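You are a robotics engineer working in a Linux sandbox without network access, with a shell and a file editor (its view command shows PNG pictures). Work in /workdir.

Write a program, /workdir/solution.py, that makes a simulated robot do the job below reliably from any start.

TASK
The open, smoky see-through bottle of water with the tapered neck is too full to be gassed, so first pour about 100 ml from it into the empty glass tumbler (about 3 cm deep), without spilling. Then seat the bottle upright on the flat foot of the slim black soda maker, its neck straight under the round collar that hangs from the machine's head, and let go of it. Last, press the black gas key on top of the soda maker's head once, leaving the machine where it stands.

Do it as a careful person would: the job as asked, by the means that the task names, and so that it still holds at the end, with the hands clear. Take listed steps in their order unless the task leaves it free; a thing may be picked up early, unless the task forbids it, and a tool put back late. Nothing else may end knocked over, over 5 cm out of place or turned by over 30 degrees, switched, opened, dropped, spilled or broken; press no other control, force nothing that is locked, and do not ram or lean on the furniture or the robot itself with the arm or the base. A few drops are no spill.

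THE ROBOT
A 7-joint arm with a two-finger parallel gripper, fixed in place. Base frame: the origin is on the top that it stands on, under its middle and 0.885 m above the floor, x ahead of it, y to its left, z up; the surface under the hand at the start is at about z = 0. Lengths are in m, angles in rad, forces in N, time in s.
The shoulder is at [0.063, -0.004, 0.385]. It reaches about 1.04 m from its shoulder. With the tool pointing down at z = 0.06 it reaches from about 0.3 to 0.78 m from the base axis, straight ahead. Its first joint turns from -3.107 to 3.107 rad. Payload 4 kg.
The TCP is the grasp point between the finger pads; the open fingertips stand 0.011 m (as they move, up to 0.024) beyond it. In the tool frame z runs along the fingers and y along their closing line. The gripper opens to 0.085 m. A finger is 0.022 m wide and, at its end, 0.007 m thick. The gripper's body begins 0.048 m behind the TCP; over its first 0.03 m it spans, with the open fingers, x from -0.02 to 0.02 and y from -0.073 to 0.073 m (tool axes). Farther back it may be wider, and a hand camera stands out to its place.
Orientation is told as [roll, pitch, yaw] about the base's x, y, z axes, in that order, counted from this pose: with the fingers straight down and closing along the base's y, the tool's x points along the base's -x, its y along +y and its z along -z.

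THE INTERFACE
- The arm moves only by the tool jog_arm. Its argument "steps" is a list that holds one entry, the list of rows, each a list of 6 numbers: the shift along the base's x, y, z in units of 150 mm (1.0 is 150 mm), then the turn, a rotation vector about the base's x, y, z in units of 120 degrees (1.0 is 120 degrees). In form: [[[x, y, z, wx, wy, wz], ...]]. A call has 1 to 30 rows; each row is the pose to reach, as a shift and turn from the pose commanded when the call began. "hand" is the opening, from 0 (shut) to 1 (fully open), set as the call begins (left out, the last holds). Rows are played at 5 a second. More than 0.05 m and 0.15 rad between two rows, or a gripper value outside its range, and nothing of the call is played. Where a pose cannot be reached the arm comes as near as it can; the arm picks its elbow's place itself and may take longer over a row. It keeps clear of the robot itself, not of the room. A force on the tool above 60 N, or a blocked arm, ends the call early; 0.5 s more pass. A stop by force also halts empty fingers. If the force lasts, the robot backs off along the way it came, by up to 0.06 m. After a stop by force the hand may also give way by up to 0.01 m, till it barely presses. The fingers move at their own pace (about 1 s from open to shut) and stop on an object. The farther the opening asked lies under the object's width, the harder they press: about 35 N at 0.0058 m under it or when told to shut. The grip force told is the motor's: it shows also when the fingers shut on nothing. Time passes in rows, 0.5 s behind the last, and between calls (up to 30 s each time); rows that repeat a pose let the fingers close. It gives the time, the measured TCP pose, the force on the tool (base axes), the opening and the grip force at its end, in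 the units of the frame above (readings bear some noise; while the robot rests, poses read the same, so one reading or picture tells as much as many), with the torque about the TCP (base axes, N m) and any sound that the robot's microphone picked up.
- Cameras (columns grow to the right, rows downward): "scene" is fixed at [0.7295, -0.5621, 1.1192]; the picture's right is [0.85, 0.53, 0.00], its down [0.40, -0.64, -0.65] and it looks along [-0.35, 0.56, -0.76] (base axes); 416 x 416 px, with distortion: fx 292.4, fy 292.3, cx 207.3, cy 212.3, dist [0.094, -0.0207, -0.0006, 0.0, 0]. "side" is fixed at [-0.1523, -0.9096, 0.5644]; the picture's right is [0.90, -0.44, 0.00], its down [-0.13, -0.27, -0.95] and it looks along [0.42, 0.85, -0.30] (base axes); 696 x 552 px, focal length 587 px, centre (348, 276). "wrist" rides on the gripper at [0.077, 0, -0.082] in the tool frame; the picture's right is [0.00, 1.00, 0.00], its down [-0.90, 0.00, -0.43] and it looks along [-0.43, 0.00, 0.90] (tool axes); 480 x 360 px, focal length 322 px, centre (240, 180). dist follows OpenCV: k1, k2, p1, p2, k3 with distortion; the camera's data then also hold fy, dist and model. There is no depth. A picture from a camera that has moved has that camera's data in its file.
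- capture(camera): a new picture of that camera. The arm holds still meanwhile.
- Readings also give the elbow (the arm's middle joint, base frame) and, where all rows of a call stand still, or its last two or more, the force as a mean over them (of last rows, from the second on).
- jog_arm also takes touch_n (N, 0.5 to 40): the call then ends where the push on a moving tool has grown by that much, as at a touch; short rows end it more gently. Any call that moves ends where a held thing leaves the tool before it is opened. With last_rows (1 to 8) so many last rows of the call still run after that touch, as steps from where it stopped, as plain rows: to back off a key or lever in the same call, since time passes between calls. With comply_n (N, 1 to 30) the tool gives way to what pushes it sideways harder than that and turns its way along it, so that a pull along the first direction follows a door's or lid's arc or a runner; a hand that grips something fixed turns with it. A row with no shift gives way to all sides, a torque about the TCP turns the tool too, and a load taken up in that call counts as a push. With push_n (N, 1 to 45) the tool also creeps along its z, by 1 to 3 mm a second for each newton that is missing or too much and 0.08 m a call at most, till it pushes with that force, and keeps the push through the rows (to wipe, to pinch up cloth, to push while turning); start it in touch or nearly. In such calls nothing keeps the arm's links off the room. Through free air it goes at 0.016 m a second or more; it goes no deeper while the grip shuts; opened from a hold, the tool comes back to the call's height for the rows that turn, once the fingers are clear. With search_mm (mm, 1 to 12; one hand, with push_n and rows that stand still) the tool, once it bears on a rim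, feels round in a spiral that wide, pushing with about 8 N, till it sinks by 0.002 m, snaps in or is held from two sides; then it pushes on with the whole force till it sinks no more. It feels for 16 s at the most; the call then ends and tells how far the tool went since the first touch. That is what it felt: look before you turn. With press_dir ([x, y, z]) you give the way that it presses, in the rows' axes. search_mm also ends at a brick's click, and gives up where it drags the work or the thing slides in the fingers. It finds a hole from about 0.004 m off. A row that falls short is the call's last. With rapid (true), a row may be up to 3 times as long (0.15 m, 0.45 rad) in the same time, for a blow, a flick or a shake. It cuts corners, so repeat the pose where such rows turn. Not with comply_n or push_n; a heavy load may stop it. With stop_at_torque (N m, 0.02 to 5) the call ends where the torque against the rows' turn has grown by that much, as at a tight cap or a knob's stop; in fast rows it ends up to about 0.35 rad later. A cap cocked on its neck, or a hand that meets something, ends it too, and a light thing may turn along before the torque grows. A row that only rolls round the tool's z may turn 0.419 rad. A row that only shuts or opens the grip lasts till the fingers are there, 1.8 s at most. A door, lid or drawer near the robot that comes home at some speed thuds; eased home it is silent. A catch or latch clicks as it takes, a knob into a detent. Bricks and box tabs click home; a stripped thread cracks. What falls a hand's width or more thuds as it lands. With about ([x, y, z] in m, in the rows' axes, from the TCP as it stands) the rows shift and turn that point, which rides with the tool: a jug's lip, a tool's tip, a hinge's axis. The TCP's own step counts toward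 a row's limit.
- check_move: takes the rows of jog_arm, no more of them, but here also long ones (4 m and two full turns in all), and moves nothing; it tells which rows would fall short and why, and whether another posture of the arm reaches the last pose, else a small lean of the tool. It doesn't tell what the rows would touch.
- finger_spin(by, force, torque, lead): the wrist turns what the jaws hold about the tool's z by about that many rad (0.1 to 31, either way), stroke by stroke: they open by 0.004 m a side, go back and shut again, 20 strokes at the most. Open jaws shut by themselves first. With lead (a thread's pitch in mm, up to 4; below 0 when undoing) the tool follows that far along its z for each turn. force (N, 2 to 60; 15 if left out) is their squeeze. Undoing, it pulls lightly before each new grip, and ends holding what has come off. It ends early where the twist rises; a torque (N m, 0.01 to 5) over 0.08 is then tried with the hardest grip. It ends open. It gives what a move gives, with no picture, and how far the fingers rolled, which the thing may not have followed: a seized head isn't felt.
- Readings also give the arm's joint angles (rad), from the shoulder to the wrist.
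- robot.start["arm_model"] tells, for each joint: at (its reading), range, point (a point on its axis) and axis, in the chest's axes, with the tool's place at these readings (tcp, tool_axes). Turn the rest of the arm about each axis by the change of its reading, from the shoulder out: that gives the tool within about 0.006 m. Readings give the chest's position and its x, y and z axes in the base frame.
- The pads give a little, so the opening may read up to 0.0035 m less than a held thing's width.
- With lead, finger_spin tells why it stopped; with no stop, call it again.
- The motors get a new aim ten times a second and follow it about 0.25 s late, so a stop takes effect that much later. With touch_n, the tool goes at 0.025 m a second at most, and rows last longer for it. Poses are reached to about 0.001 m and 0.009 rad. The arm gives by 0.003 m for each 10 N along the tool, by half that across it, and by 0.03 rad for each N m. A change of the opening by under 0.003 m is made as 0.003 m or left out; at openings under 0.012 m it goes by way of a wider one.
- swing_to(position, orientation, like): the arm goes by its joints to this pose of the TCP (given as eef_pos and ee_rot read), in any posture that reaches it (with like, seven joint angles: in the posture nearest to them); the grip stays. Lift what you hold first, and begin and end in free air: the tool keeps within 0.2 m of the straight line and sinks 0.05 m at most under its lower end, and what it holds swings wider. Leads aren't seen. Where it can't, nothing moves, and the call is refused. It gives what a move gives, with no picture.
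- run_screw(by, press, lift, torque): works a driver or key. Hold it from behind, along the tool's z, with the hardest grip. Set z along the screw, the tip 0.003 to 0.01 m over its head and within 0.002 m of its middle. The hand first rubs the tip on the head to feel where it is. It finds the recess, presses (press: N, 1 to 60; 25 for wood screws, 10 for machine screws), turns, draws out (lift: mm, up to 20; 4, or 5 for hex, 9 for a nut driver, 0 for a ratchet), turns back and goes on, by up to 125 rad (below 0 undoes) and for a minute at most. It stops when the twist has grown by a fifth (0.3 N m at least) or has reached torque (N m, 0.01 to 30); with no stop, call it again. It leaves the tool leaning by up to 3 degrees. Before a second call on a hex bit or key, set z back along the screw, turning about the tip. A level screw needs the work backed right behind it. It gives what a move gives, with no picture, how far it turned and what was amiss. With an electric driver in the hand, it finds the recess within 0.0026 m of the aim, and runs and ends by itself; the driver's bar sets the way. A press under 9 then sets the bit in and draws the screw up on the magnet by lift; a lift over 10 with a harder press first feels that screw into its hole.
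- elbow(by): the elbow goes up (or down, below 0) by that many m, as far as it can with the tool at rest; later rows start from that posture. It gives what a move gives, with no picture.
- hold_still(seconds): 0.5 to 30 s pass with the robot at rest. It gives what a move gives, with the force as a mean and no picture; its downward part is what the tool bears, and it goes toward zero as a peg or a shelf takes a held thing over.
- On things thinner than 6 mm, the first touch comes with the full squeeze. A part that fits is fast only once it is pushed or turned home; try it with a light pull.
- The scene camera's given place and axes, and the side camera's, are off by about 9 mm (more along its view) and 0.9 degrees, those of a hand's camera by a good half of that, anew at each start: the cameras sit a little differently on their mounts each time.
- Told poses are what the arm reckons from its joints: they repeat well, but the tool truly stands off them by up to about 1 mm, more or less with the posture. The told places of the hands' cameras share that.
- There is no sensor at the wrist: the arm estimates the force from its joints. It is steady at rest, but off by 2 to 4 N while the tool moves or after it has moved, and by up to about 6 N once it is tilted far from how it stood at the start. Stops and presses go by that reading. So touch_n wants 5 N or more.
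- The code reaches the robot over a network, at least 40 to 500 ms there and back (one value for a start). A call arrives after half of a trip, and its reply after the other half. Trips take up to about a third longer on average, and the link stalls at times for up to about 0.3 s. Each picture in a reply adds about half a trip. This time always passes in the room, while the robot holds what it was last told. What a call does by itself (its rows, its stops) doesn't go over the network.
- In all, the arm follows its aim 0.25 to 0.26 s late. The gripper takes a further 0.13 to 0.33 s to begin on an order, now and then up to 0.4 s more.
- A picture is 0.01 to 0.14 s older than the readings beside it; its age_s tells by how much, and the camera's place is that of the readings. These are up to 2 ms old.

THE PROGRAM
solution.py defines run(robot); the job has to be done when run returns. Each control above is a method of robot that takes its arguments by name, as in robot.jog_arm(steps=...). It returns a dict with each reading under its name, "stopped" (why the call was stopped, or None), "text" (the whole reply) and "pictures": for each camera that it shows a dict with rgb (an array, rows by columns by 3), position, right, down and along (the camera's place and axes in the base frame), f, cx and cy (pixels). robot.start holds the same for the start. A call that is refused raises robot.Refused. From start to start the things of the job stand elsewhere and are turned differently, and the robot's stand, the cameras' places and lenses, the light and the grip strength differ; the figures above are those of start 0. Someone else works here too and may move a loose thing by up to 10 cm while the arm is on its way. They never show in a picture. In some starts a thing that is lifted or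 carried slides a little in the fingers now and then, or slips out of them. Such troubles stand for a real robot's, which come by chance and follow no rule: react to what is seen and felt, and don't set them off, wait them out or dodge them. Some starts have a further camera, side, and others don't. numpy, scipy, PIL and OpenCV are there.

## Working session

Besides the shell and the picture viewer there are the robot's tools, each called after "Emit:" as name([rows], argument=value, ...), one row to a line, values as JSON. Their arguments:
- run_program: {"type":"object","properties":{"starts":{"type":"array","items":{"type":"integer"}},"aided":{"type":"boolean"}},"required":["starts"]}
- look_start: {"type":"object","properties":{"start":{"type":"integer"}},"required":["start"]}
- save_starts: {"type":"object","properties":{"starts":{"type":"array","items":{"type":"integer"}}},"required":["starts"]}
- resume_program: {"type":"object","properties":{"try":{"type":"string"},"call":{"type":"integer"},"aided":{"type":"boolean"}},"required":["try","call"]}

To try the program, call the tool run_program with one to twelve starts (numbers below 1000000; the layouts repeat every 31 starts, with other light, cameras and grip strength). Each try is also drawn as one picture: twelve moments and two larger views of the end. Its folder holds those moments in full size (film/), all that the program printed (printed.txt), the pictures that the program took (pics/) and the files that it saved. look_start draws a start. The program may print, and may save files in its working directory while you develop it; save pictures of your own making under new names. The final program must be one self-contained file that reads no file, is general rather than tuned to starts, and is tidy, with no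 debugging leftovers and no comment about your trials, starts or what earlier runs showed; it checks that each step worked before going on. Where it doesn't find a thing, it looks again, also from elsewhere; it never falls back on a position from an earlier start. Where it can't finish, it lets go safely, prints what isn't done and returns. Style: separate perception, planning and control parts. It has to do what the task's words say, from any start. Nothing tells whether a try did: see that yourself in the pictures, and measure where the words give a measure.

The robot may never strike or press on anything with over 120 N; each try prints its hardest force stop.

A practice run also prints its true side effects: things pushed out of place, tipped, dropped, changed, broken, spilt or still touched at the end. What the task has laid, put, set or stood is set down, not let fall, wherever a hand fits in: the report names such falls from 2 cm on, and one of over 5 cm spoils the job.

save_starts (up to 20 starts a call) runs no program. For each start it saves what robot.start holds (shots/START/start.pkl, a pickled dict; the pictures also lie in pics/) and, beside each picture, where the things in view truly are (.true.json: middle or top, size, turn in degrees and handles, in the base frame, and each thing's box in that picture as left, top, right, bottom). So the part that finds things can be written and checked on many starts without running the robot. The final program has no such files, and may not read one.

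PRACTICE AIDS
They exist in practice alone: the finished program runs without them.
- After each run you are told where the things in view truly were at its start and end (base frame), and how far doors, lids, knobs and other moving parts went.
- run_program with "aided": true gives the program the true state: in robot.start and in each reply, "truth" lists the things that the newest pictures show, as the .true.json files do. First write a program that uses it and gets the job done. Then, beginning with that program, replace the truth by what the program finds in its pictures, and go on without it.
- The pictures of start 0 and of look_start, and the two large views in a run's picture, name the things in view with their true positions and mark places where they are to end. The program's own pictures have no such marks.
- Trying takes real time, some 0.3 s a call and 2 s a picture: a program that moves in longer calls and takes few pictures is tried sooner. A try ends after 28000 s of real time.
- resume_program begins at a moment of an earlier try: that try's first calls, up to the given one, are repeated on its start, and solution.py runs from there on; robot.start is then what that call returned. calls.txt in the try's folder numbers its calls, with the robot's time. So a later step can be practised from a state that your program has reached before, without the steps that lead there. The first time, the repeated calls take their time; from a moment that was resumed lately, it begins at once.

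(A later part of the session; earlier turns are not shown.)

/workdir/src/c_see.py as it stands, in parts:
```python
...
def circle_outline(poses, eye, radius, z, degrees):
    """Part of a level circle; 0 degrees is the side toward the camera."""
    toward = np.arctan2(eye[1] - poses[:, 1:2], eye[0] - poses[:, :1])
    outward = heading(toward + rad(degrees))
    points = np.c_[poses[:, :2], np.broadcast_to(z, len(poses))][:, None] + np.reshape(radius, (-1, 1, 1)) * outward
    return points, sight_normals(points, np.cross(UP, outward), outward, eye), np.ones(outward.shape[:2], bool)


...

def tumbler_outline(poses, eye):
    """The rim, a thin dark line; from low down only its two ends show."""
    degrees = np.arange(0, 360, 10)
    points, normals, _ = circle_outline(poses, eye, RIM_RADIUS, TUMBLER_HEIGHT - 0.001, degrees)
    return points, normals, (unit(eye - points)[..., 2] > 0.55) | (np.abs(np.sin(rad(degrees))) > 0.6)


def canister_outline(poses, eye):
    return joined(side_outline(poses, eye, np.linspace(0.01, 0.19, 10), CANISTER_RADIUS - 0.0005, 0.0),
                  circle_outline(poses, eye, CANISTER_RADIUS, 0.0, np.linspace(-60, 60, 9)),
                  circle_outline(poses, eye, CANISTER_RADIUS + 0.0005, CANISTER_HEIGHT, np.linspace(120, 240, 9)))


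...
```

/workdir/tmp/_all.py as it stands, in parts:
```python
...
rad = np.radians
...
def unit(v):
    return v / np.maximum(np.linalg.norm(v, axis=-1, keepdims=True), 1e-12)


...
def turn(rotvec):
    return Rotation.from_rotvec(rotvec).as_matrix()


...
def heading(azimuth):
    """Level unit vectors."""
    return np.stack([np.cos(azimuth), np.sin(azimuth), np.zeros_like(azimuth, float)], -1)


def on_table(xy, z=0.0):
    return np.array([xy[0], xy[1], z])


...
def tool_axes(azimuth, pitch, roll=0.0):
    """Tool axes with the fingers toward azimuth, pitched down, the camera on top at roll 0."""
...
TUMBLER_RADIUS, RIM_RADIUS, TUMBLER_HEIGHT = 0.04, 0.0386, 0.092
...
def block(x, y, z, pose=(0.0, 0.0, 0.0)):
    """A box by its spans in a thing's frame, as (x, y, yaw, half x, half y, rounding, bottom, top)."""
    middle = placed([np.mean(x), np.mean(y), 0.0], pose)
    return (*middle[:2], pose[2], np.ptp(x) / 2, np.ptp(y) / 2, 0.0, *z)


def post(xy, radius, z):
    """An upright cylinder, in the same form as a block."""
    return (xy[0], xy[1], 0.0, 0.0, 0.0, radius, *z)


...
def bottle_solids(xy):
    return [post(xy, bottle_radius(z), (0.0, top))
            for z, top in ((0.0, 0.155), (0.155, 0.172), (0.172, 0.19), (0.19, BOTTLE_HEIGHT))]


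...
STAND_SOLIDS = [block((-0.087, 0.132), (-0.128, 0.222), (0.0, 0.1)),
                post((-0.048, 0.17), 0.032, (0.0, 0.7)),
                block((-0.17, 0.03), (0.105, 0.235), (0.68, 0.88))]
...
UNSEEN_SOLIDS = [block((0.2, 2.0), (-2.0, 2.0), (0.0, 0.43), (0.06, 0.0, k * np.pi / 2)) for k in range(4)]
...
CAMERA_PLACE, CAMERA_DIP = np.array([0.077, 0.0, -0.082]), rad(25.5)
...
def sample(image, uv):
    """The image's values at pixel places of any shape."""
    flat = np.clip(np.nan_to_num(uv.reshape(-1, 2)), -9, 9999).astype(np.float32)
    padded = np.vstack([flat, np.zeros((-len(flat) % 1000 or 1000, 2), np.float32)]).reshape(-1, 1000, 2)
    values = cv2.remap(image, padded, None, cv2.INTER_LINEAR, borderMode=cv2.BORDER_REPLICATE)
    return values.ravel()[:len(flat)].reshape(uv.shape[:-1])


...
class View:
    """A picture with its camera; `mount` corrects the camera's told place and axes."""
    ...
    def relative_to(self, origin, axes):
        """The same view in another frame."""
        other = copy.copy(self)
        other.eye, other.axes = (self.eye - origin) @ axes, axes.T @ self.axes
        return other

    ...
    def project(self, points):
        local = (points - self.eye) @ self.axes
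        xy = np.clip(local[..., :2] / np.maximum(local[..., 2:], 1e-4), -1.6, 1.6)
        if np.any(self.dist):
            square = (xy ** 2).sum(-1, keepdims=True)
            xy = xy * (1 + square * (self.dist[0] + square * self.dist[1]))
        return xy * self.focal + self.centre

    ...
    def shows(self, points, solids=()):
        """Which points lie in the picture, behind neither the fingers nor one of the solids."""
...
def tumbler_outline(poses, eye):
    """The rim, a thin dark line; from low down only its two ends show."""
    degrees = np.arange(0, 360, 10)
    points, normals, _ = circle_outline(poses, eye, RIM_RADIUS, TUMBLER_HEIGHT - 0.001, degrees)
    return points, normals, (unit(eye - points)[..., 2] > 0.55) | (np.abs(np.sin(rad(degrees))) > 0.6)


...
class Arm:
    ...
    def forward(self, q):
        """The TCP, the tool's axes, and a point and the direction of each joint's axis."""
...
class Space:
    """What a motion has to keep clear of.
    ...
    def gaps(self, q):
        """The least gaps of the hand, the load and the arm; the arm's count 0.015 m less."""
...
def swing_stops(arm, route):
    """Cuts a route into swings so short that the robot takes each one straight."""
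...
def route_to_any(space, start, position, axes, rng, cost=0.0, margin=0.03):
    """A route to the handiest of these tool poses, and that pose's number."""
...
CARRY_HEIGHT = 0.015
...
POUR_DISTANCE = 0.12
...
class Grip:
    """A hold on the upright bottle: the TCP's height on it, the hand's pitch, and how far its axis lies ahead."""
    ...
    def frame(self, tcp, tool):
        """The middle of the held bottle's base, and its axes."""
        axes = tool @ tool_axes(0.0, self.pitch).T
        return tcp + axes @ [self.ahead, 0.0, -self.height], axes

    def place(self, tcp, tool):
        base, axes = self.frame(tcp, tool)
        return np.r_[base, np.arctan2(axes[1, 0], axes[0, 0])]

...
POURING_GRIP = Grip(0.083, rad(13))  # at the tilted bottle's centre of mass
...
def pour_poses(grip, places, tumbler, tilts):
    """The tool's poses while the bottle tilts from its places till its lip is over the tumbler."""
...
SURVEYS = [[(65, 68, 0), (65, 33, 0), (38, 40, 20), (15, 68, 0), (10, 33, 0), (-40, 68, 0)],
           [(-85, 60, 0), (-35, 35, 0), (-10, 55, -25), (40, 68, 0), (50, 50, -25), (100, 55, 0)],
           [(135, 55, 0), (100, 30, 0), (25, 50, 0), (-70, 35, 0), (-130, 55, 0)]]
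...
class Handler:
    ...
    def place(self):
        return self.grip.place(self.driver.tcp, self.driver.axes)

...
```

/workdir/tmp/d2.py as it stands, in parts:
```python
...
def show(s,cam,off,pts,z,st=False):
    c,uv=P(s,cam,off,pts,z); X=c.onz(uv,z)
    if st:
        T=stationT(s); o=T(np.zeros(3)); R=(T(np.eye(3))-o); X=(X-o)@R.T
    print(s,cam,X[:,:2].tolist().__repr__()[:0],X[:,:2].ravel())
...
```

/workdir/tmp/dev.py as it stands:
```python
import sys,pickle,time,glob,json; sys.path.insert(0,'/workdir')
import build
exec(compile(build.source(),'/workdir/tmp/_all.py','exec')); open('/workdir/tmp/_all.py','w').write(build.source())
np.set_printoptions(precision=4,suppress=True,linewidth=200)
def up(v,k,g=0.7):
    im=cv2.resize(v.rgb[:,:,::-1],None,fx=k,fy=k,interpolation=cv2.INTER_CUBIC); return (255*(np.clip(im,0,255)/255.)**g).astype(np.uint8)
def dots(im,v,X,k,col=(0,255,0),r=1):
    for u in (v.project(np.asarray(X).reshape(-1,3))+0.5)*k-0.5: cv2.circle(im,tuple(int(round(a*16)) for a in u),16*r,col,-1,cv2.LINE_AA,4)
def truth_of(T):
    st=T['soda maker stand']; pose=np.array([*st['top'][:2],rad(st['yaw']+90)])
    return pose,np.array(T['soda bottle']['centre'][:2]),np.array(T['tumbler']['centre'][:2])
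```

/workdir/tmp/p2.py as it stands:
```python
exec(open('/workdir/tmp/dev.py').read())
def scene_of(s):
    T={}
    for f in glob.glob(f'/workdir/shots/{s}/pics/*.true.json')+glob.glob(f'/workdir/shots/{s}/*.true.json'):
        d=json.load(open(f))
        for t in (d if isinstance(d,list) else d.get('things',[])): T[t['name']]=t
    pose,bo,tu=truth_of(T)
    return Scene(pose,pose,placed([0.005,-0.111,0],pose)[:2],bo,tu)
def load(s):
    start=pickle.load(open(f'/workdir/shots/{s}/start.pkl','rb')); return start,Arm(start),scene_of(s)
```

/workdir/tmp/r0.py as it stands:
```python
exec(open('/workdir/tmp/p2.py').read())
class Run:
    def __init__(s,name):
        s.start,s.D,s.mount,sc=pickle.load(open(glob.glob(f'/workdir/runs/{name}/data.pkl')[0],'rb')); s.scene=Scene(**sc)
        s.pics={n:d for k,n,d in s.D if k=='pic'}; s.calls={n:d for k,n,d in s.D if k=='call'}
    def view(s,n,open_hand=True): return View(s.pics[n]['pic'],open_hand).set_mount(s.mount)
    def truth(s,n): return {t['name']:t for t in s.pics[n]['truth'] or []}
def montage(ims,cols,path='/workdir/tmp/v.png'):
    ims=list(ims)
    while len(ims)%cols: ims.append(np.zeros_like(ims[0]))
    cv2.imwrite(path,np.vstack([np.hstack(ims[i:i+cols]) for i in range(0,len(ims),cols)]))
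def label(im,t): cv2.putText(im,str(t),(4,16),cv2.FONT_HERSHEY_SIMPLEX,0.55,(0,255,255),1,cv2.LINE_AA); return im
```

```bash
cd /workdir && cat > tmp/q3.py <<'EOF'
exec(open('/workdir/tmp/p2.py').read())
ims=[]
for s in range(20):
    start,arm,scene=load(s)
    if 'side' not in start['pictures']: continue
    v=View(start['pictures']['side'],False); im=up(v,1,0.7)
    c=np.array(list(itertools.product((-0.17,0.03),(0.105,0.235),(0.68,0.88)))); dots(im,v,c,1,(0,0,255),2)
    _,_,pts,_=arm.forward(np.array(start['joint angles'])); dots(im,v,pts[0],1,(0,255,0),2)
    ims.append(label(im,s)); print(s,v.eye,start['elbow'])
montage(ims[:6],2)
EOF
python tmp/q3.py
```

```text
Traceback (most recent call last):
  File "/workdir/tmp/q3.py", line 9, in <module>
    ims.append(label(im,s)); print(s,v.eye,start['elbow'])
               ^^^^^
NameError: name 'label' is not defined
```

View /workdir/tmp/v.png

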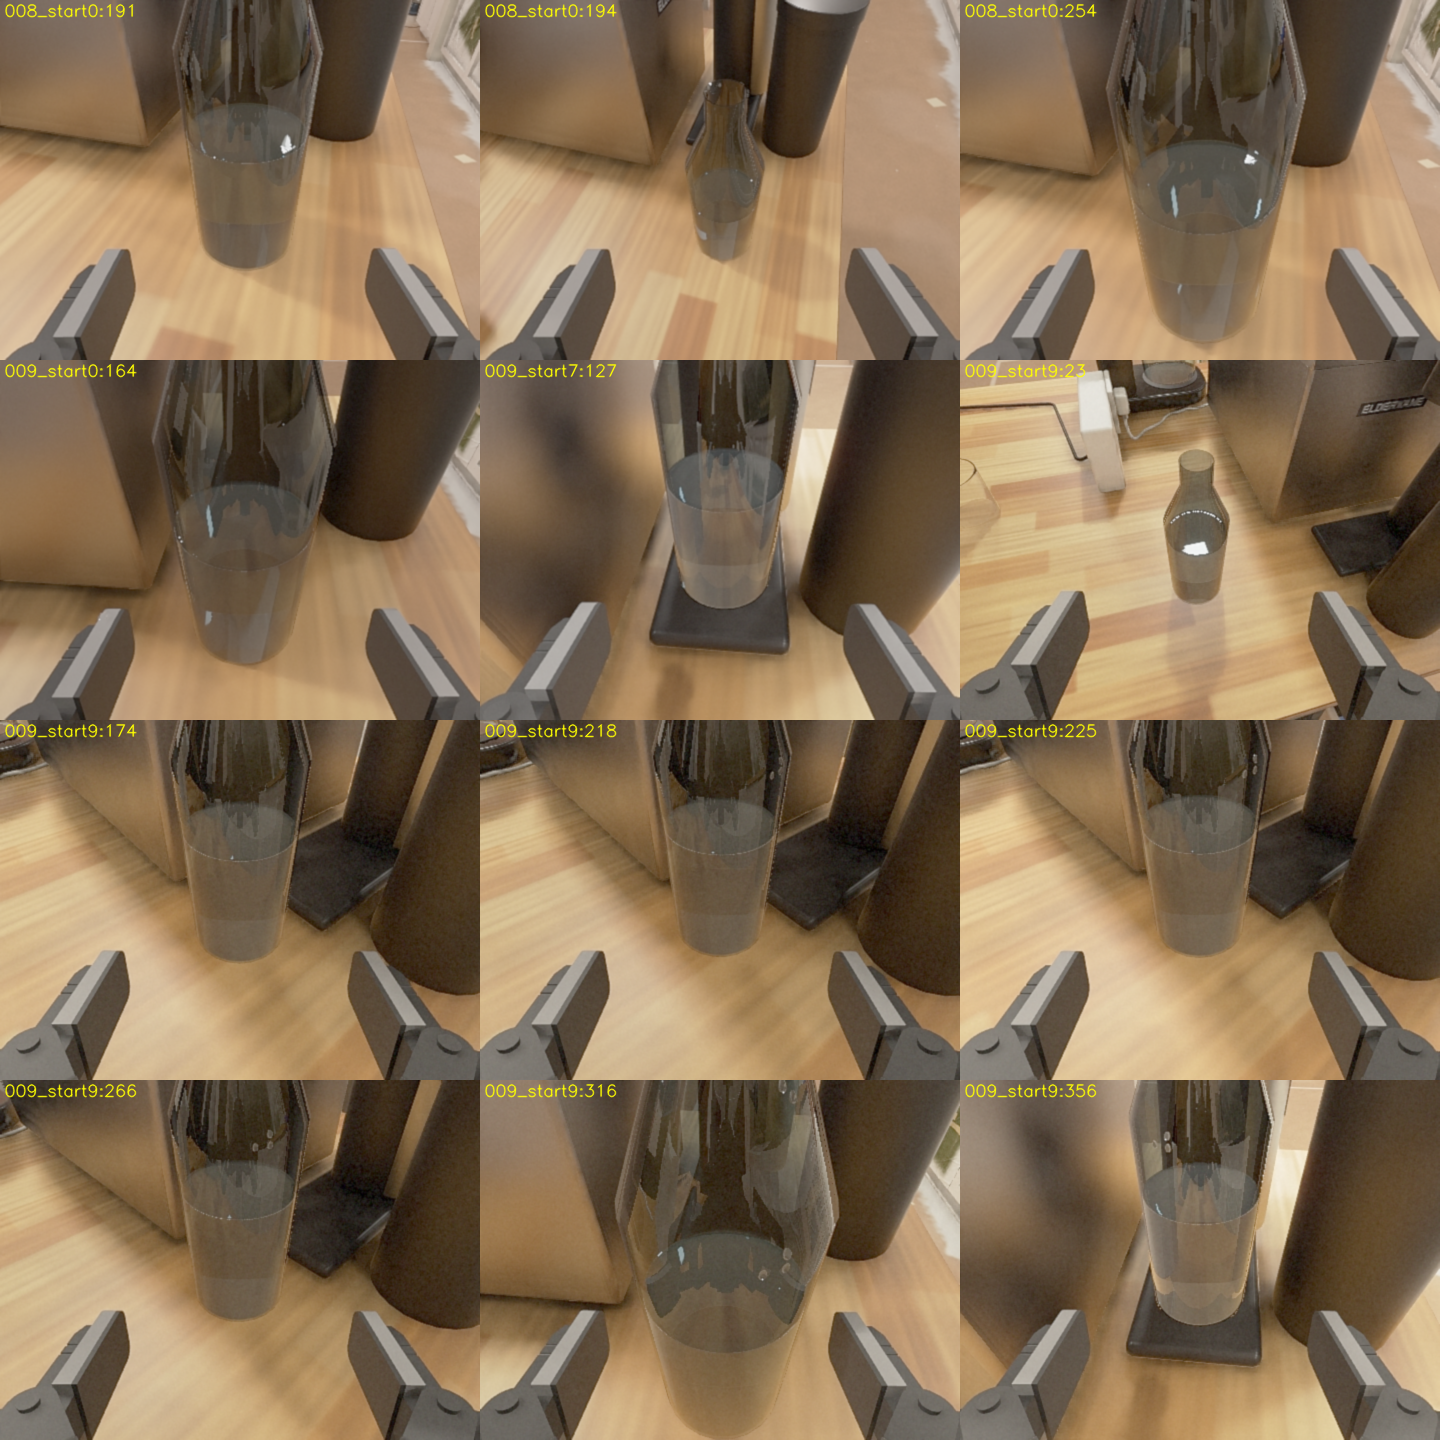

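```bash
cd /workdir && sed -i 's#tmp/p2.py#tmp/r0.py#' tmp/q3.py && sed -i 's/montage(ims\[:6\],2)/montage(ims[:4],2)/' tmp/q3.py && python tmp/q3.py
```

```text
0 [-0.1523 -0.9096  0.5644] [0.088, 0.013, 0.8039]
3 [1.0922 0.3782 0.6105] [0.113, 0.0768, 0.7949]
4 [1.2659 0.2163 0.6842] [0.1389, -0.11, 0.7832]
5 [ 0.0203 -0.7335  0.6283] [0.07, -0.0111, 0.8051]
12 [1.1688 0.6869 0.674 ] [0.1131, -0.118, 0.785]
```

View /workdir/tmp/v.png

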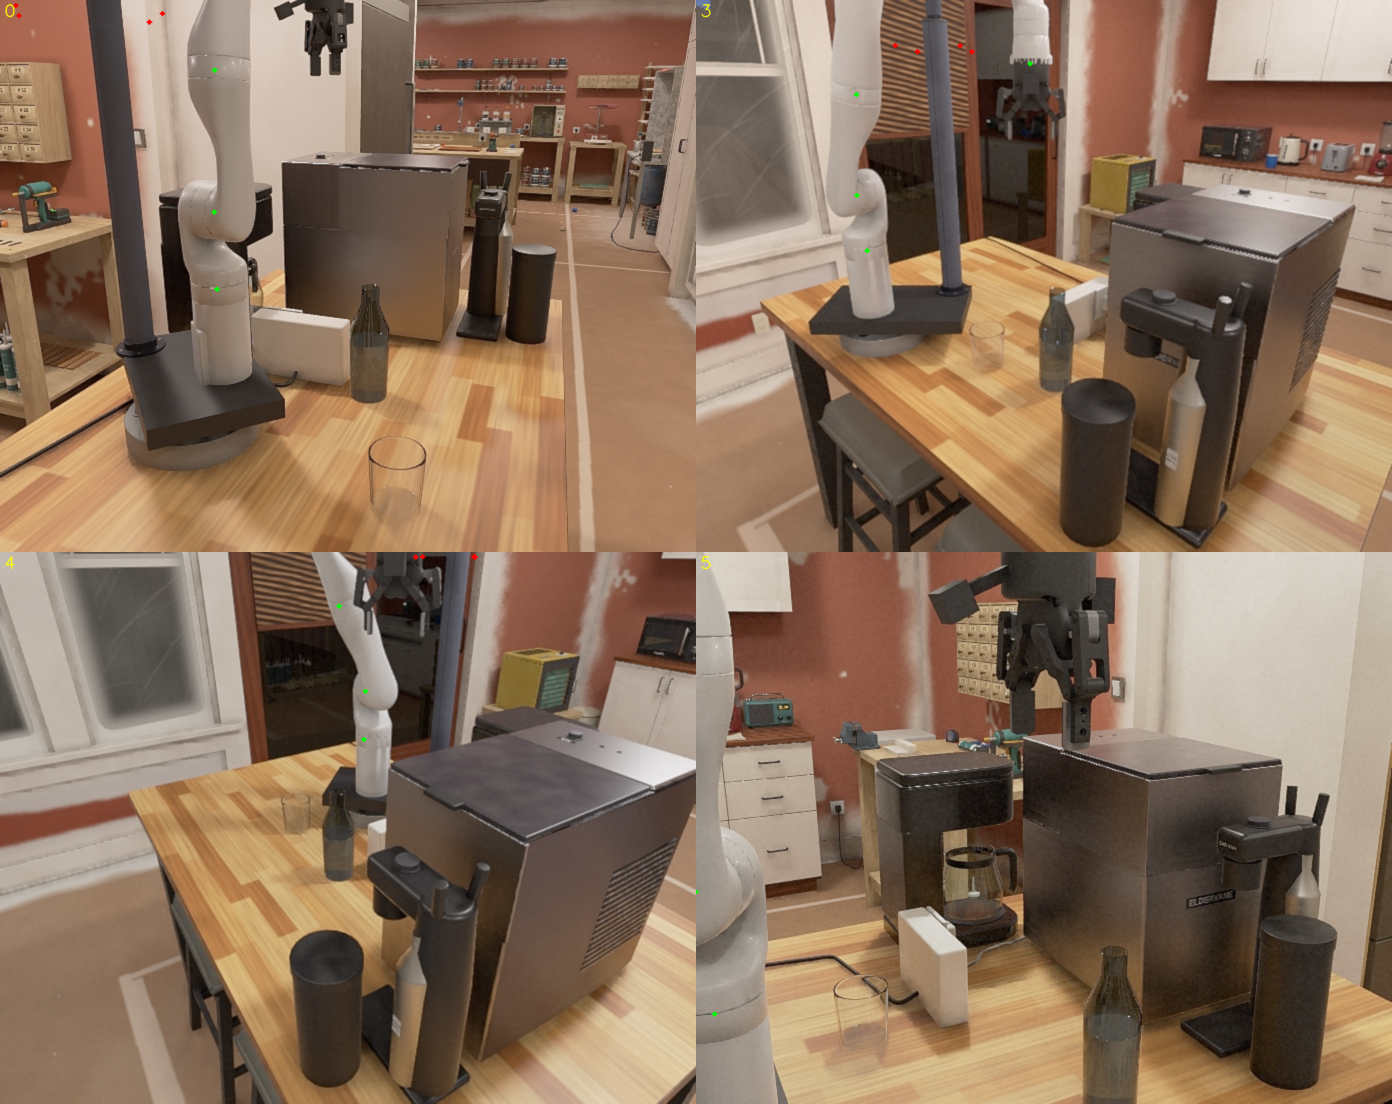

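```bash
cd /workdir && cat > tmp/q3.py <<'EOF'
exec(open('/workdir/tmp/r0.py').read())
ims=[]
for s in range(20):
    start,arm,scene=load(s)
    v=View(start['pictures']['scene'],False)
    uv=v.project(np.array([-0.048,0.17,0.85]))
    if not (10<uv[0]<406 and 10<uv[1]<406): continue
    im=up(v,1.6,0.7)
    c=np.array(list(itertools.product((-0.17,0.03),(0.105,0.235),(0.68,0.88)))); dots(im,v,c,1.6,(0,0,255),2)
    dots(im,v,[[-0.048,0.17,z] for z in np.arange(0.6,1.1,0.1)],1.6,(0,255,0),2)
    ims.append(label(im,s)); print(s,v.eye)
montage(ims[:4],2)
EOF
python tmp/q3.py
```

```text
11 [0.4055 0.1867 1.2983]
```

View /workdir/tmp/v.png

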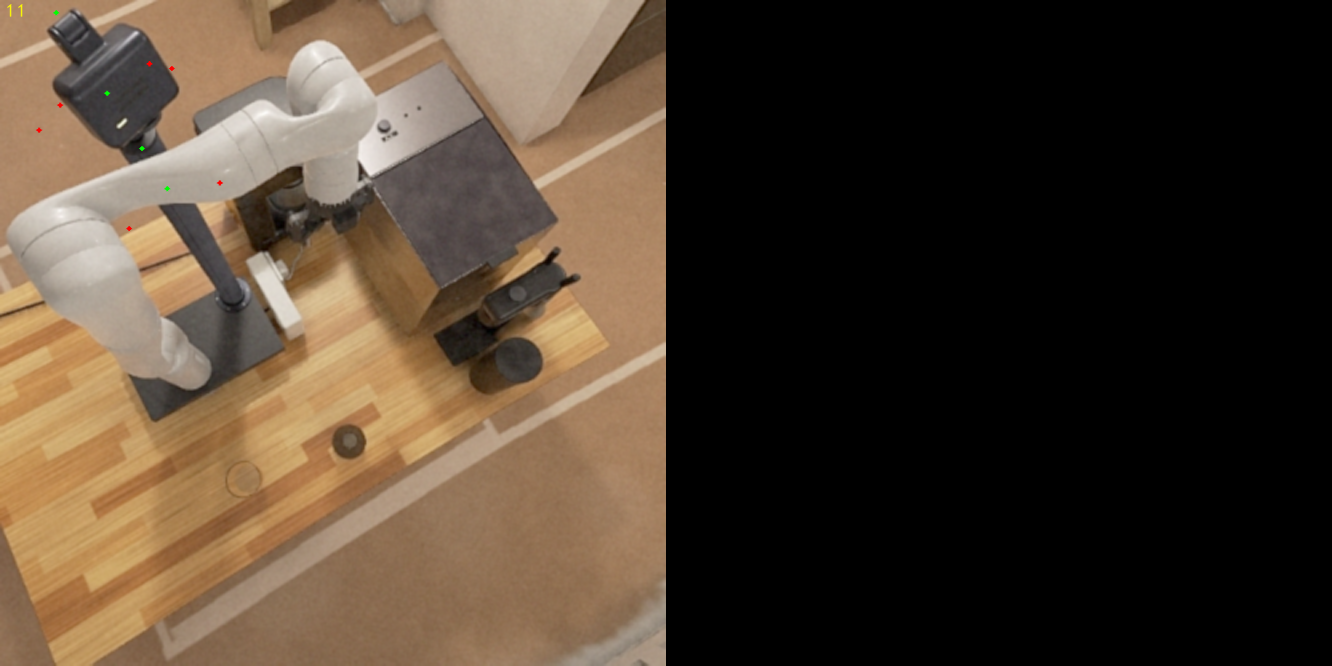

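```bash
cd /workdir && cat > tmp/q4.py <<'EOF'
exec(open('/workdir/tmp/r0.py').read())
Q=[];
for s in range(20):
    start,arm,scene=load(s); Q.append(start['joint angles'])
Q=np.array(Q)
for name,sol in (('pole',[post((-0.048,0.17),0.028,(0,0.8))]),('head old',STAND_SOLIDS[2:]),('head new',[block((-0.16,0.0),(0.115,0.225),(0.77,0.88))])):
    STAND_SOLIDS0=STAND_SOLIDS; STAND_SOLIDS=sol
    g=Space(arm,[]).gaps(Q); print(name); print(np.round(g[2:]*1000).astype(int)); STAND_SOLIDS=STAND_SOLIDS0
R=Run('009_start16'); 
q=np.array([c['joint angles'] for c in R.calls.values()]); print(q, Space(arm,[]).gaps(q))
start,arm,scene=load(16); q=np.array(start['joint angles']); rng=np.random.default_rng(0); space=Space(arm,UNSEEN_SOLIDS)
for azimuth,pitch,roll in rad(SURVEYS[0]):
    o=np.array([0,.04,.08,.12]); position=[0.06,0,0.56]+(0.66-0.27*pitch+o)[:,None]*heading(azimuth)
    try: route,_=route_to_any(space,q,position,tool_axes(azimuth+0*o,pitch,roll),rng,5*o)
    except Trouble: continue
    st=np.array(swing_stops(arm,route)); print(st,arm.forward(st)[0])
EOF
python tmp/q4.py
```

```text
pole
[[ 89  70 117  67 139  98  80  81  57  80  69  69 137  55  73  80 121 134  89 171]
 [110 101 176  27 222 158  44  38  25 108  38  42 219  34  30 107 187 206 109 256]]
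head old
[[ 18   3  65  -3 125  33  12  20 -16  11  -2  -4 125 -17   5  10  76 114  19 189]
 [ 36  48 107 -33 150  88 -21 -32 -31  53 -19 -15 148 -32 -36  52 117 133  35 249]]
head new
[[ 44  36  99  29 163  54  47  61  14  44  30  27 159  10  38  43 111 147  44 255]
 [ 67  78 139  -2 177 113  11  -5  -1  83  12  15 174  -1  -5  82 148 161  65 256]]
[[ 0.01   0.251 -0.562  1.276  0.168  1.567  2.398]
 [-0.028  0.237  0.169  1.07   0.761  1.557  1.74 ]
 [-0.079  0.211  0.871  0.878  1.374  1.541  1.075]
 [-0.077  0.204  1.677  0.681  1.936  1.506  0.415]
 [-0.188  0.201  2.424  0.476  2.436  1.471 -0.262]] [[0.1997 0.2043 0.2048 0.2066 0.2085]
 [1.     1.     1.     1.     1.    ]
 [0.0728 0.0736 0.0735 0.0752 0.08  ]
 [0.1127 0.1372 0.1364 0.1194 0.1013]]
[[ 0.0116  0.2503 -0.5644  1.2778  0.1705  1.5679  2.3954]
 [-0.0167  0.2338  0.1803  1.0789  0.7616  1.5482  1.7352]
 [-0.0449  0.2174  0.9249  0.8799  1.3528  1.5286  1.0749]
 [-0.0732  0.201   1.6695  0.681   1.944   1.509   0.4147]
 [-0.1014  0.1845  2.4142  0.482   2.5351  1.4894 -0.2456]
 [ 0.2841 -0.0121  2.2453  0.7811  2.4376  1.4397 -0.4178]
 [ 0.7548 -0.221   2.0212  1.2499  2.2958  1.3338 -0.6085]
 [ 0.5624 -0.2789  1.3446  1.4421  1.3246  1.3741 -0.4954]
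 [ 0.3699 -0.3368  0.6681  1.6343  0.3535  1.4144 -0.3823]] [[ 0.4522  0.1679  0.5108]
 [ 0.4796 -0.2859  0.6691]
 [ 0.1137 -0.4244  0.9601]
 [-0.0776 -0.0971  1.1772]
 [ 0.1716  0.1441  1.2203]
 [-0.1504 -0.021   1.2196]
 [-0.1546 -0.4675  1.0278]
 [ 0.0525 -0.5327  0.7126]
 [ 0.3201 -0.2183  0.56  ]]
```

```bash
cd /workdir && grep -n -A6 "> glance" runs/009_start9/log.txt | cut -c1-170 | head -24; cat > tmp/g1.py <<'EOF'
exec(open('/workdir/tmp/r0.py').read())
ims=[]
for a in sys.argv[2:]:
    run,n=a.split(':'); R=Run(run); n=int(n); v=R.view(n); T=R.truth(n).get('tumbler'); im=up(v,1,0.6)
    if T: p,_,u=tumbler_outline(np.array([T['centre'][:2]]),v.eye); dots(im,v,p[u],1)
    ims.append(label(im,a))
montage(ims,int(sys.argv[1]))
EOF
python tmp/g1.py 3 009_start9:57 009_start9:59 009_start9:70 009_start9:113 009_start9:115 009_start9:121 009_start7:54 009_start7:62 009_start7:64
```

```text
124: 121.5    > glance_at_tumbler  
125- 123.3      . #58 rows 4  tcp [0.3609, 0.11, 0.0829] F [0.6, 1.1, 1.8] op 0.0853  
126- 123.3      . #59 picture wrist  soda bottle [0.238, 0.154, 0.111]  tumbler [0.181, 0.257, 0.046] 
127- 124.9      . #60 rows 3  tcp [0.3295, 0.076, 0.0835] F [0.9, 2.1, 2.4] op 0.0853  
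128- 124.9      > rise  
129- 127.8        . #61 rows 11  tcp [0.3295, 0.0764, 0.2433] F [1.3, -0.3, 0.3] op 0.0853  
130- 127.8      > find_tumbler  
--
154: 137.5    > glance_at_tumbler  
155- 139.3      . #69 rows 4  tcp [0.3528, 0.0887, 0.0835] F [1.1, -0.2, 0.1] op 0.0853  
156- 139.3      . #70 picture wrist  soda bottle [0.238, 0.154, 0.111]  tumbler [0.181, 0.257, 0.046] 
157- 141.0      . #71 rows 4  tcp [0.3137, 0.0616, 0.0827] F [1.8, 1.0, 0.3] op 0.0853  
158- 141.0      > rise  
159- 143.9        . #72 rows 11  tcp [0.3134, 0.0623, 0.2424] F [0.8, 0.6, 0.6] op 0.0853  
160- 143.9      > find_tumbler  
--
211: 166.6    > glance_at_tumbler  
212- 170.7      . #87 rows 4  tcp [0.3637, 0.122, 0.0826] F [0.1, 2.0, -0.5] op 0.0853  
213- 170.7      . #88 picture wrist  soda bottle [0.238, 0.154, 0.111]  tumbler [0.181, 0.257, 0.046] 
214- 172.2      . #89 rows 3  tcp [0.3355, 0.0861, 0.083] F [1.9, 1.9, 1.3] op 0.0853  
215- 172.2      > rise  
216- 175.1        . #90 rows 11  tcp [0.3359, 0.0871, 0.2431] F [-0.4, 2.9, 0.2] op 0.0853  
217- 175.1      > find_tumbler  
--
```

View /workdir/tmp/v.png

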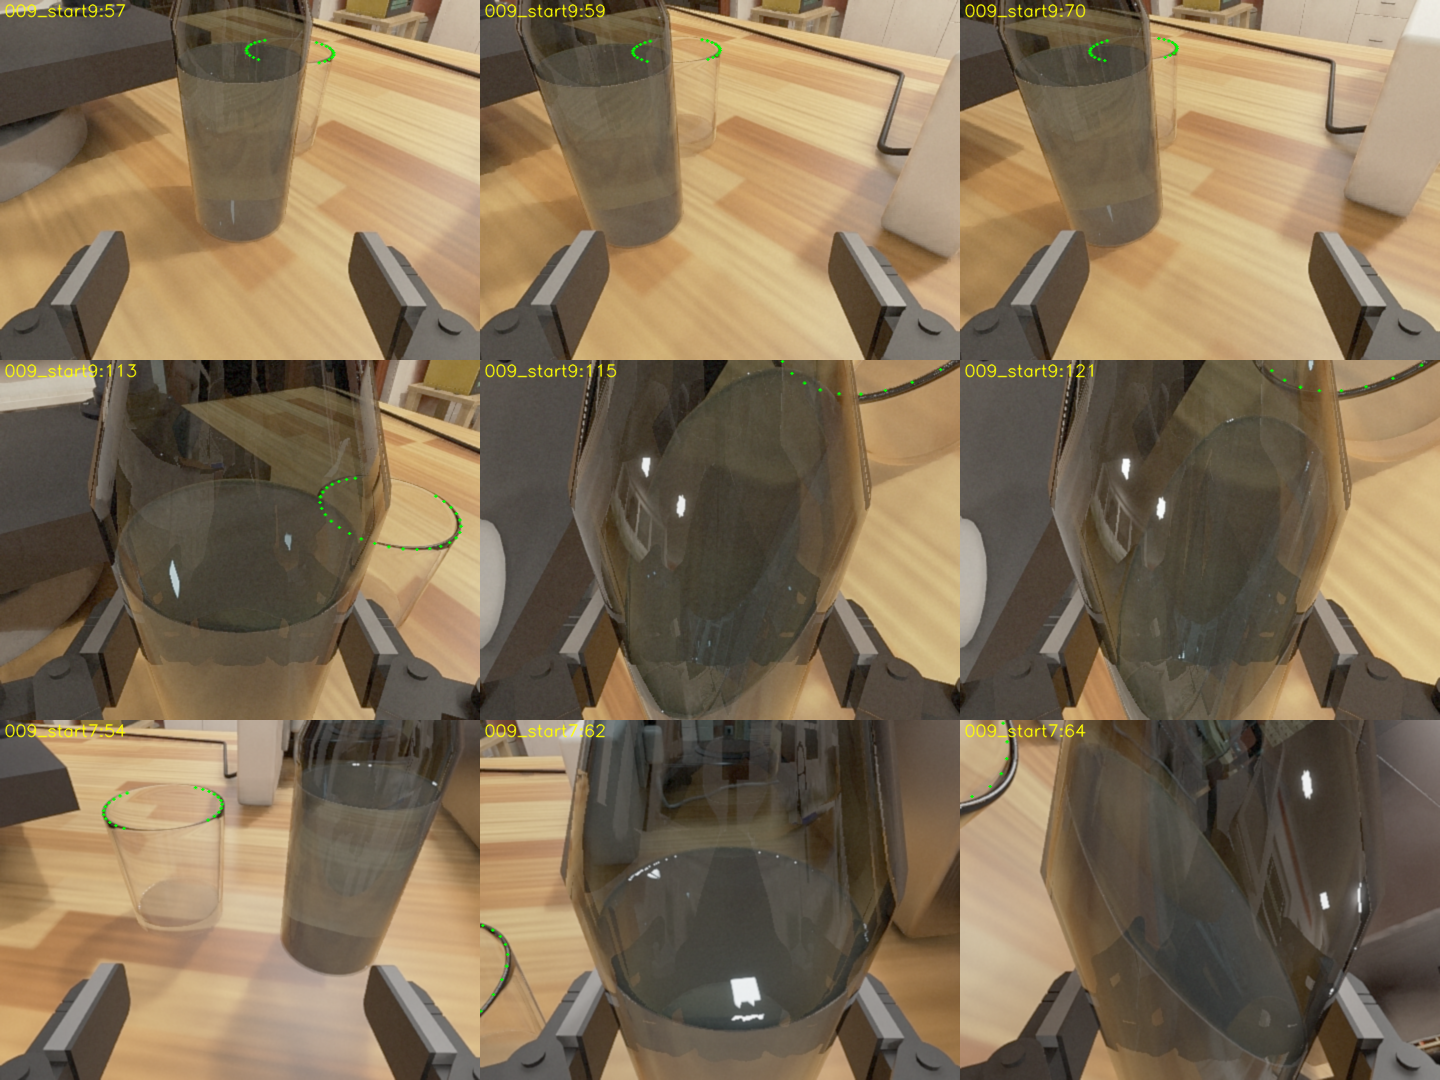

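```bash
cd /workdir && cat >> src/c_see2.py <<'EOF'
def rim_score(view, place, bottle_frame):
    """How well a dark line runs within 0.008 m of where the tumbler's rim should show beside the bottle.

    None if too little of the rim is in view.
    """
    base, axes = bottle_frame
    points, _, used = (part[0] for part in tumbler_outline(place[None], view.eye))
    used &= view.relative_to(base, axes).shows((points - base) @ axes, bottle_solids((0.0, 0.0)))
    if used.sum() < 7:
        return None
    shifts = np.array(list(itertools.product(np.arange(-0.008, 0.0081, 0.001), repeat=2)))
    points, normals, _ = (part[:, used] for part in tumbler_outline(place + shifts, view.eye))
    light = np.log(view.grey)
    inside, *line, outside = (sample(light, view.project(points + across * normals))
                              for across in (-0.003, -0.0005, 0.0, 0.0005, 0.003))
    return np.clip((np.minimum(inside, outside) - np.min(line, 0)) / 0.2, 0, 1).mean(1).max()


EOF
cat > tmp/g2.py <<'EOF'
exec(open('/workdir/tmp/r0.py').read())
rng=np.random.default_rng(0); pos=[]; neg=[]
for name in ['008_start0','009_start0','009_start7','009_start9']:
    R=Run(name)
    for n,d in R.pics.items():
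        T=R.truth(n)
        if 'tumbler' not in T or 'soda bottle' not in T or d['tcp'][2]>0.2: continue
        tu=np.array(T['tumbler']['centre'][:2]); v=R.view(n,not d['grip'])
        if np.linalg.norm(d['tcp'][:2]-tu)>0.35: continue
        fr=Grip(**d['grip']).frame(d['tcp'],d['axes']) if d['grip'] else (on_table(T['soda bottle']['centre']),np.eye(3))
        sc=rim_score(v,tu+rng.normal(0,0.0015,2),fr)
        ng=[rim_score(v,tu+rng.uniform(0.02,0.1)*heading(rng.uniform(0,7))[:2],fr) for _ in range(20)]; ng=[x for x in ng if x is not None]
        neg+=ng
        print(name,n,'held' if d['grip'] else 'open',T['soda bottle']['tilt'],sc and round(sc,2),'neg',np.round(sorted(ng)[-3:],2))
print(np.percentile(neg,[50,90,95,99]))
EOF
python tmp/g2.py
```

```text
008_start0 33 open 0 None neg []
008_start0 38 held 0 None neg []
008_start0 40 held 0 None neg []
008_start0 42 held 1 None neg []
008_start0 44 held 0 None neg []
008_start0 46 held 0 None neg [0.31 0.34 0.35]
008_start0 51 open 0 0.64 neg [0.36 0.38 0.39]
008_start0 57 open 0 0.66 neg [0.43 0.44 0.46]
008_start0 64 open 0 0.7 neg [0.19 0.2  0.24]
008_start0 69 held 0 None neg [0.18 0.21 0.33]
008_start0 73 open 0 0.76 neg [0.28 0.38 0.45]
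008_start0 78 held 0 None neg [0.07 0.16 0.16]
008_start0 80 held 0 1.0 neg [0.33 0.37 0.59]
008_start0 82 held 0 1.0 neg [0.15 0.27 0.66]
008_start0 84 held 56 None neg [0.34]
008_start0 90 held 56 None neg []
008_start0 93 held 0 1.0 neg [0.3  0.39 0.58]
008_start0 95 held 0 1.0 neg [0.29 0.29 0.43]
008_start0 100 open 0 0.74 neg [0.31 0.35 0.55]
008_start0 108 open 0 0.78 neg [0.33 0.39 0.44]
008_start0 113 held 0 None neg [0.19 0.28 0.45]
008_start0 115 held 1 1.0 neg [0.22 0.28 0.42]
008_start0 117 held 56 None neg []
008_start0 123 held 56 None neg []
008_start0 126 held 1 1.0 neg [0.35 0.41 0.45]
008_start0 128 held 1 0.99 neg [0.22 0.35 0.45]
008_start0 133 open 0 0.77 neg [0.33 0.34 0.4 ]
008_start0 145 open 0 0.84 neg [0.28 0.36 0.39]
008_start0 150 held 0 None neg [0.14 0.14]
008_start0 152 held 0 None neg [0.23 0.25 0.43]
008_start0 154 held 2 None neg [0.12 0.21 0.45]
008_start0 156 held 2 None neg []
008_start0 158 held 2 None neg []
009_start0 35 open 0 None neg []
009_start0 40 held 1 None neg []
009_start0 42 held 3 None neg []
009_start0 44 held 2 None neg []
009_start0 46 held 1 None neg []
009_start0 48 held 0 None neg []
009_start0 50 held 0 1.0 neg [0.29 0.42 0.47]
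009_start0 55 open 0 0.99 neg [0.21 0.33 0.44]
009_start0 64 open 0 0.97 neg [0.21 0.24 0.29]
009_start0 66 open 0 0.98 neg [0.26 0.31 0.54]
009_start0 74 open 0 0.99 neg [0.24 0.25 0.26]
009_start0 76 open 0 1.0 neg [0.33 0.38 0.4 ]
009_start0 82 held 1 None neg [0.25 0.3  0.35]
009_start0 84 held 0 1.0 neg [0.39 0.5  0.55]
009_start0 86 held 56 None neg []
009_start0 92 held 56 None neg []
009_start0 98 open 0 0.88 neg [0.33 0.33 0.39]
009_start0 100 open 0 0.93 neg [0.25 0.32 0.35]
009_start0 106 held 0 1.0 neg [0.3  0.33 0.58]
009_start0 108 held 1 1.0 neg [0.48 0.52 0.54]
009_start0 110 held 55 None neg []
009_start0 116 held 56 None neg []
009_start0 122 open 0 0.88 neg [0.34 0.34 0.41]
009_start0 131 open 0 0.93 neg [0.27 0.28 0.32]
009_start0 136 held 0 1.0 neg [0.3  0.34 0.61]
009_start0 138 held 0 None neg [0.23]
009_start0 140 held 0 None neg []
009_start7 31 open 0 1.0 neg [0.21 0.34 0.36]
009_start7 36 held 0 None neg []
009_start7 38 held 0 1.0 neg [0.52 0.55 0.55]
009_start7 43 open 0 0.91 neg [0.37 0.42 0.45]
009_start7 52 open 0 0.95 neg [0.35 0.37 0.41]
009_start7 54 open 0 0.9 neg [0.26 0.32 0.57]
009_start7 60 held 1 1.0 neg [0.43 0.48 0.5 ]
009_start7 62 held 0 1.0 neg [0.36 0.38 0.5 ]
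009_start7 64 held 55 None neg []
009_start7 70 held 56 None neg []
009_start7 76 open 0 1.0 neg [0.34 0.35 0.41]
009_start7 78 open 0 0.82 neg [0.28 0.3  0.37]
009_start7 84 held 0 1.0 neg [0.36 0.38 0.47]
009_start7 86 held 0 1.0 neg [0.23 0.31 0.45]
009_start7 88 held 56 None neg [0.32]
009_start7 94 held 56 None neg []
009_start7 100 open 0 1.0 neg [0.32 0.37 0.4 ]
009_start7 105 open 0 0.98 neg [0.34 0.39 0.4 ]
009_start7 110 held 0 1.0 neg [0.36 0.46 0.51]
009_start7 112 held 0 None neg []
009_start7 114 held 0 None neg []
009_start7 116 held 0 None neg []
009_start7 118 held 0 None neg []
009_start7 120 held 0 None neg []
009_start7 127 open 0 None neg []
009_start9 37 held 0 0.97 neg [0.25 0.28 0.29]
009_start9 39 held 1 None neg [0.07 0.12]
009_start9 41 held 2 None neg []
009_start9 46 open 0 None neg [0.13 0.27 0.28]
009_start9 57 open 0 0.94 neg [0.33 0.49 0.5 ]
009_start9 59 open 0 0.82 neg [0.28 0.37 0.59]
009_start9 68 open 0 None neg [0.37 0.42 0.51]
009_start9 70 open 0 0.96 neg [0.4  0.41 0.43]
009_start9 77 open 0 0.94 neg [0.35 0.35 0.43]
009_start9 82 held 0 None neg [0.1  0.11 0.23]
009_start9 86 open 0 0.92 neg [0.44 0.44 0.52]
009_start9 88 open 0 0.95 neg [0.25 0.29 0.38]
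009_start9 98 open 0 0.9 neg [0.48 0.49 0.53]
009_start9 100 open 0 0.85 neg [0.57 0.61 0.62]
009_start9 106 open 0 0.92 neg [0.38 0.39 0.44]
009_start9 111 held 0 None neg [0.12 0.14 0.16]
009_start9 113 held 0 1.0 neg [0.37 0.42 0.46]
009_start9 115 held 56 None neg [0.22]
009_start9 121 held 56 None neg [0.19 0.23]
009_start9 127 open 0 0.83 neg [0.34 0.37 0.44]
009_start9 134 open 0 0.93 neg [0.22 0.22 0.28]
009_start9 139 held 0 None neg [0.08 0.08 0.08]
009_start9 141 held 0 None neg [0.12 0.25 0.31]
009_start9 145 open 0 1.0 neg [0.26 0.3  0.35]
009_start9 150 held 0 None neg [0.06 0.07 0.13]
009_start9 152 held 0 1.0 neg [0.26 0.31 0.39]
[0.2023 0.3836 0.4509 0.5689]
```

```bash
cd /workdir && cat > tmp/g3.py <<'EOF'
exec(open('/workdir/tmp/r0.py').read())
R=Run('009_start7'); pic=R.pics[62]['pic']; tu=np.array([0.4,0.0])
cam=turn([0.0,-CAMERA_DIP,0.0])@turn([0,0,np.pi/2])
for side in (30,45,60,75,90):
    place=np.r_[on_table(tu,CARRY_HEIGHT)-POUR_DISTANCE*heading(0.0),-rad(side)]
    tilts=np.arange(0,80,5); pos,ax=pour_poses(POURING_GRIP,place[None],tu,rad(tilts)); row=[]
    for p,a in zip(pos[0],ax[0]):
        c=a@cam; v=View(dict(pic,position=p+a@CAMERA_PLACE,right=c[:,0],down=c[:,1],along=c[:,2]),False)
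        base,axes=POURING_GRIP.frame(p,a); pts,_,used=(x[0] for x in tumbler_outline(tu[None],v.eye))
        row.append(int((used&v.relative_to(base,axes).shows((pts-base)@axes,bottle_solids((0,0)))).sum()))
    print(side,dict(zip(tilts.tolist(),row)))
EOF
python tmp/g3.py; cat tmp/p4.py
```

```text
30 {0: 0, 5: 0, 10: 0, 15: 0, 20: 0, 25: 0, 30: 0, 35: 2, 40: 3, 45: 2, 50: 1, 55: 0, 60: 0, 65: 0, 70: 0, 75: 0}
45 {0: 11, 5: 11, 10: 11, 15: 8, 20: 6, 25: 7, 30: 5, 35: 1, 40: 1, 45: 1, 50: 0, 55: 2, 60: 0, 65: 0, 70: 0, 75: 0}
60 {0: 5, 5: 3, 10: 4, 15: 4, 20: 4, 25: 4, 30: 5, 35: 4, 40: 2, 45: 1, 50: 1, 55: 0, 60: 1, 65: 0, 70: 0, 75: 0}
75 {0: 10, 5: 9, 10: 8, 15: 6, 20: 5, 25: 5, 30: 4, 35: 5, 40: 4, 45: 2, 50: 1, 55: 0, 60: 2, 65: 0, 70: 0, 75: 0}
90 {0: 9, 5: 9, 10: 8, 15: 9, 20: 9, 25: 9, 30: 9, 35: 9, 40: 7, 45: 4, 50: 5, 55: 3, 60: 2, 65: 2, 70: 0, 75: 0}
exec(open('/workdir/tmp/p2.py').read())
def plan(arm,sc,q,g,rng,az=None):
    return plan_carry(g.grip.space(arm,sc),grasp_starts(arm,sc,g.grip,q,rng,az),g,rng)
f=lambda c:'None' if c is None else '%.1f/%.2f'%(c.cost,c.span)
for s in map(int,sys.argv[1:]):
    start,arm,sc=load(s)
    rng=np.random.default_rng(0); q=np.array(start['joint angles']); t=time.time()
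    print(s,end=' | ')
    for name,goals in (('pour',pour_goals),('seat',seat_goals)):
        g=goals(arm,sc,rng); print(name,'best %.1f'%(g.risks+g.costs).min(),'direct',f(plan(arm,sc,q,g,rng)),end=' ')
        c=plan(arm,sc,q,staging_goals(arm,sc,g,rng),rng); print('stage',f(c),end=' ')
        if c is None: break
        sc.bottle=c.places[-1,:2]; c=plan(arm,sc,q,g,rng); print('then',f(c),end=' ')
        if c is None: break
        if name=='pour':
            sc.bottle=c.places[-1,:2]; d=sc.tumbler-sc.bottle; print('side %d'%round(np.degrees(wrap(np.arctan2(d[1],d[0])-c.places[-1,3]))),end=' | ')
    print('%.1fs'%(time.time()-t))
```

```bash
cd /workdir && python - <<'EOF'
s=open('src/c_see.py').read()
old=s[s.index("def tumbler_outline"):s.index("def canister_outline")]
new='''def tumbler_outline(poses, eye):
    """The rim, a thin dark line; from low down and far off only its two ends show."""
    degrees = np.arange(0, 360, 6)
    points, normals, _ = circle_outline(poses, eye, RIM_RADIUS, TUMBLER_HEIGHT - 0.001, degrees)
    plain = (unit(eye - points)[..., 2] > 0.55) | (np.linalg.norm(eye - points, axis=-1) < 0.17)
    return points, normals, plain | (np.abs(np.sin(rad(degrees))) > 0.6)


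'''
s=s.replace(old,new); open('src/c_see.py','w').write(s)
s=open('src/c_see2.py').read()
s=s.replace("if used.sum() < 7:","if used.sum() < 8:"); open('src/c_see2.py','w').write(s)
EOF
python tmp/g3.py; python tmp/g2.py | grep "held\|^\[" | grep -v "None neg"
```

```text
30 {0: 0, 5: 0, 10: 0, 15: 0, 20: 0, 25: 0, 30: 0, 35: 3, 40: 5, 45: 4, 50: 2, 55: 0, 60: 0, 65: 0, 70: 0, 75: 0}
45 {0: 19, 5: 18, 10: 18, 15: 11, 20: 10, 25: 11, 30: 8, 35: 3, 40: 2, 45: 2, 50: 2, 55: 3, 60: 0, 65: 0, 70: 0, 75: 0}
60 {0: 7, 5: 6, 10: 6, 15: 5, 20: 7, 25: 7, 30: 9, 35: 6, 40: 3, 45: 2, 50: 1, 55: 2, 60: 1, 65: 0, 70: 0, 75: 0}
75 {0: 16, 5: 14, 10: 12, 15: 11, 20: 10, 25: 8, 30: 7, 35: 7, 40: 8, 45: 2, 50: 2, 55: 1, 60: 3, 65: 0, 70: 0, 75: 0}
90 {0: 13, 5: 14, 10: 14, 15: 15, 20: 15, 25: 15, 30: 15, 35: 14, 40: 12, 45: 7, 50: 8, 55: 6, 60: 3, 65: 3, 70: 0, 75: 0}
008_start0 46 held 0 1.0 neg [0.29 0.31 0.39]
008_start0 69 held 0 1.0 neg [0.16 0.19 0.32]
008_start0 78 held 0 1.0 neg [0.11 0.11 0.31]
008_start0 80 held 0 1.0 neg [0.28 0.44 0.59]
008_start0 82 held 0 1.0 neg [0.59 0.75 0.8 ]
008_start0 93 held 0 1.0 neg [0.38 0.51 0.73]
008_start0 95 held 0 1.0 neg [0.21 0.3  0.42]
008_start0 115 held 1 1.0 neg [0.27 0.45 0.56]
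008_start0 126 held 1 1.0 neg [0.61 0.73 0.78]
008_start0 128 held 1 0.99 neg [0.36 0.4  0.45]
009_start0 50 held 0 1.0 neg [0.34 0.42 0.46]
009_start0 84 held 0 1.0 neg [0.5  0.54 0.55]
009_start0 106 held 0 1.0 neg [0.28 0.29 0.57]
009_start0 108 held 1 1.0 neg [0.5  0.52 0.54]
009_start0 136 held 0 1.0 neg [0.51 0.59 0.62]
009_start7 38 held 0 1.0 neg [0.48 0.51 0.76]
009_start7 60 held 1 1.0 neg [0.51 0.56 0.72]
009_start7 62 held 0 1.0 neg [0.4  0.45 0.57]
009_start7 84 held 0 1.0 neg [0.35 0.42 0.43]
009_start7 86 held 0 1.0 neg [0.37 0.43 0.45]
009_start7 110 held 0 1.0 neg [0.47 0.54 0.54]
009_start9 37 held 0 0.97 neg [0.24 0.3  0.31]
009_start9 113 held 0 1.0 neg [0.36 0.45 0.6 ]
009_start9 152 held 0 1.0 neg [0.3  0.33 0.38]
[0.1922 0.4072 0.489  0.6963]
```

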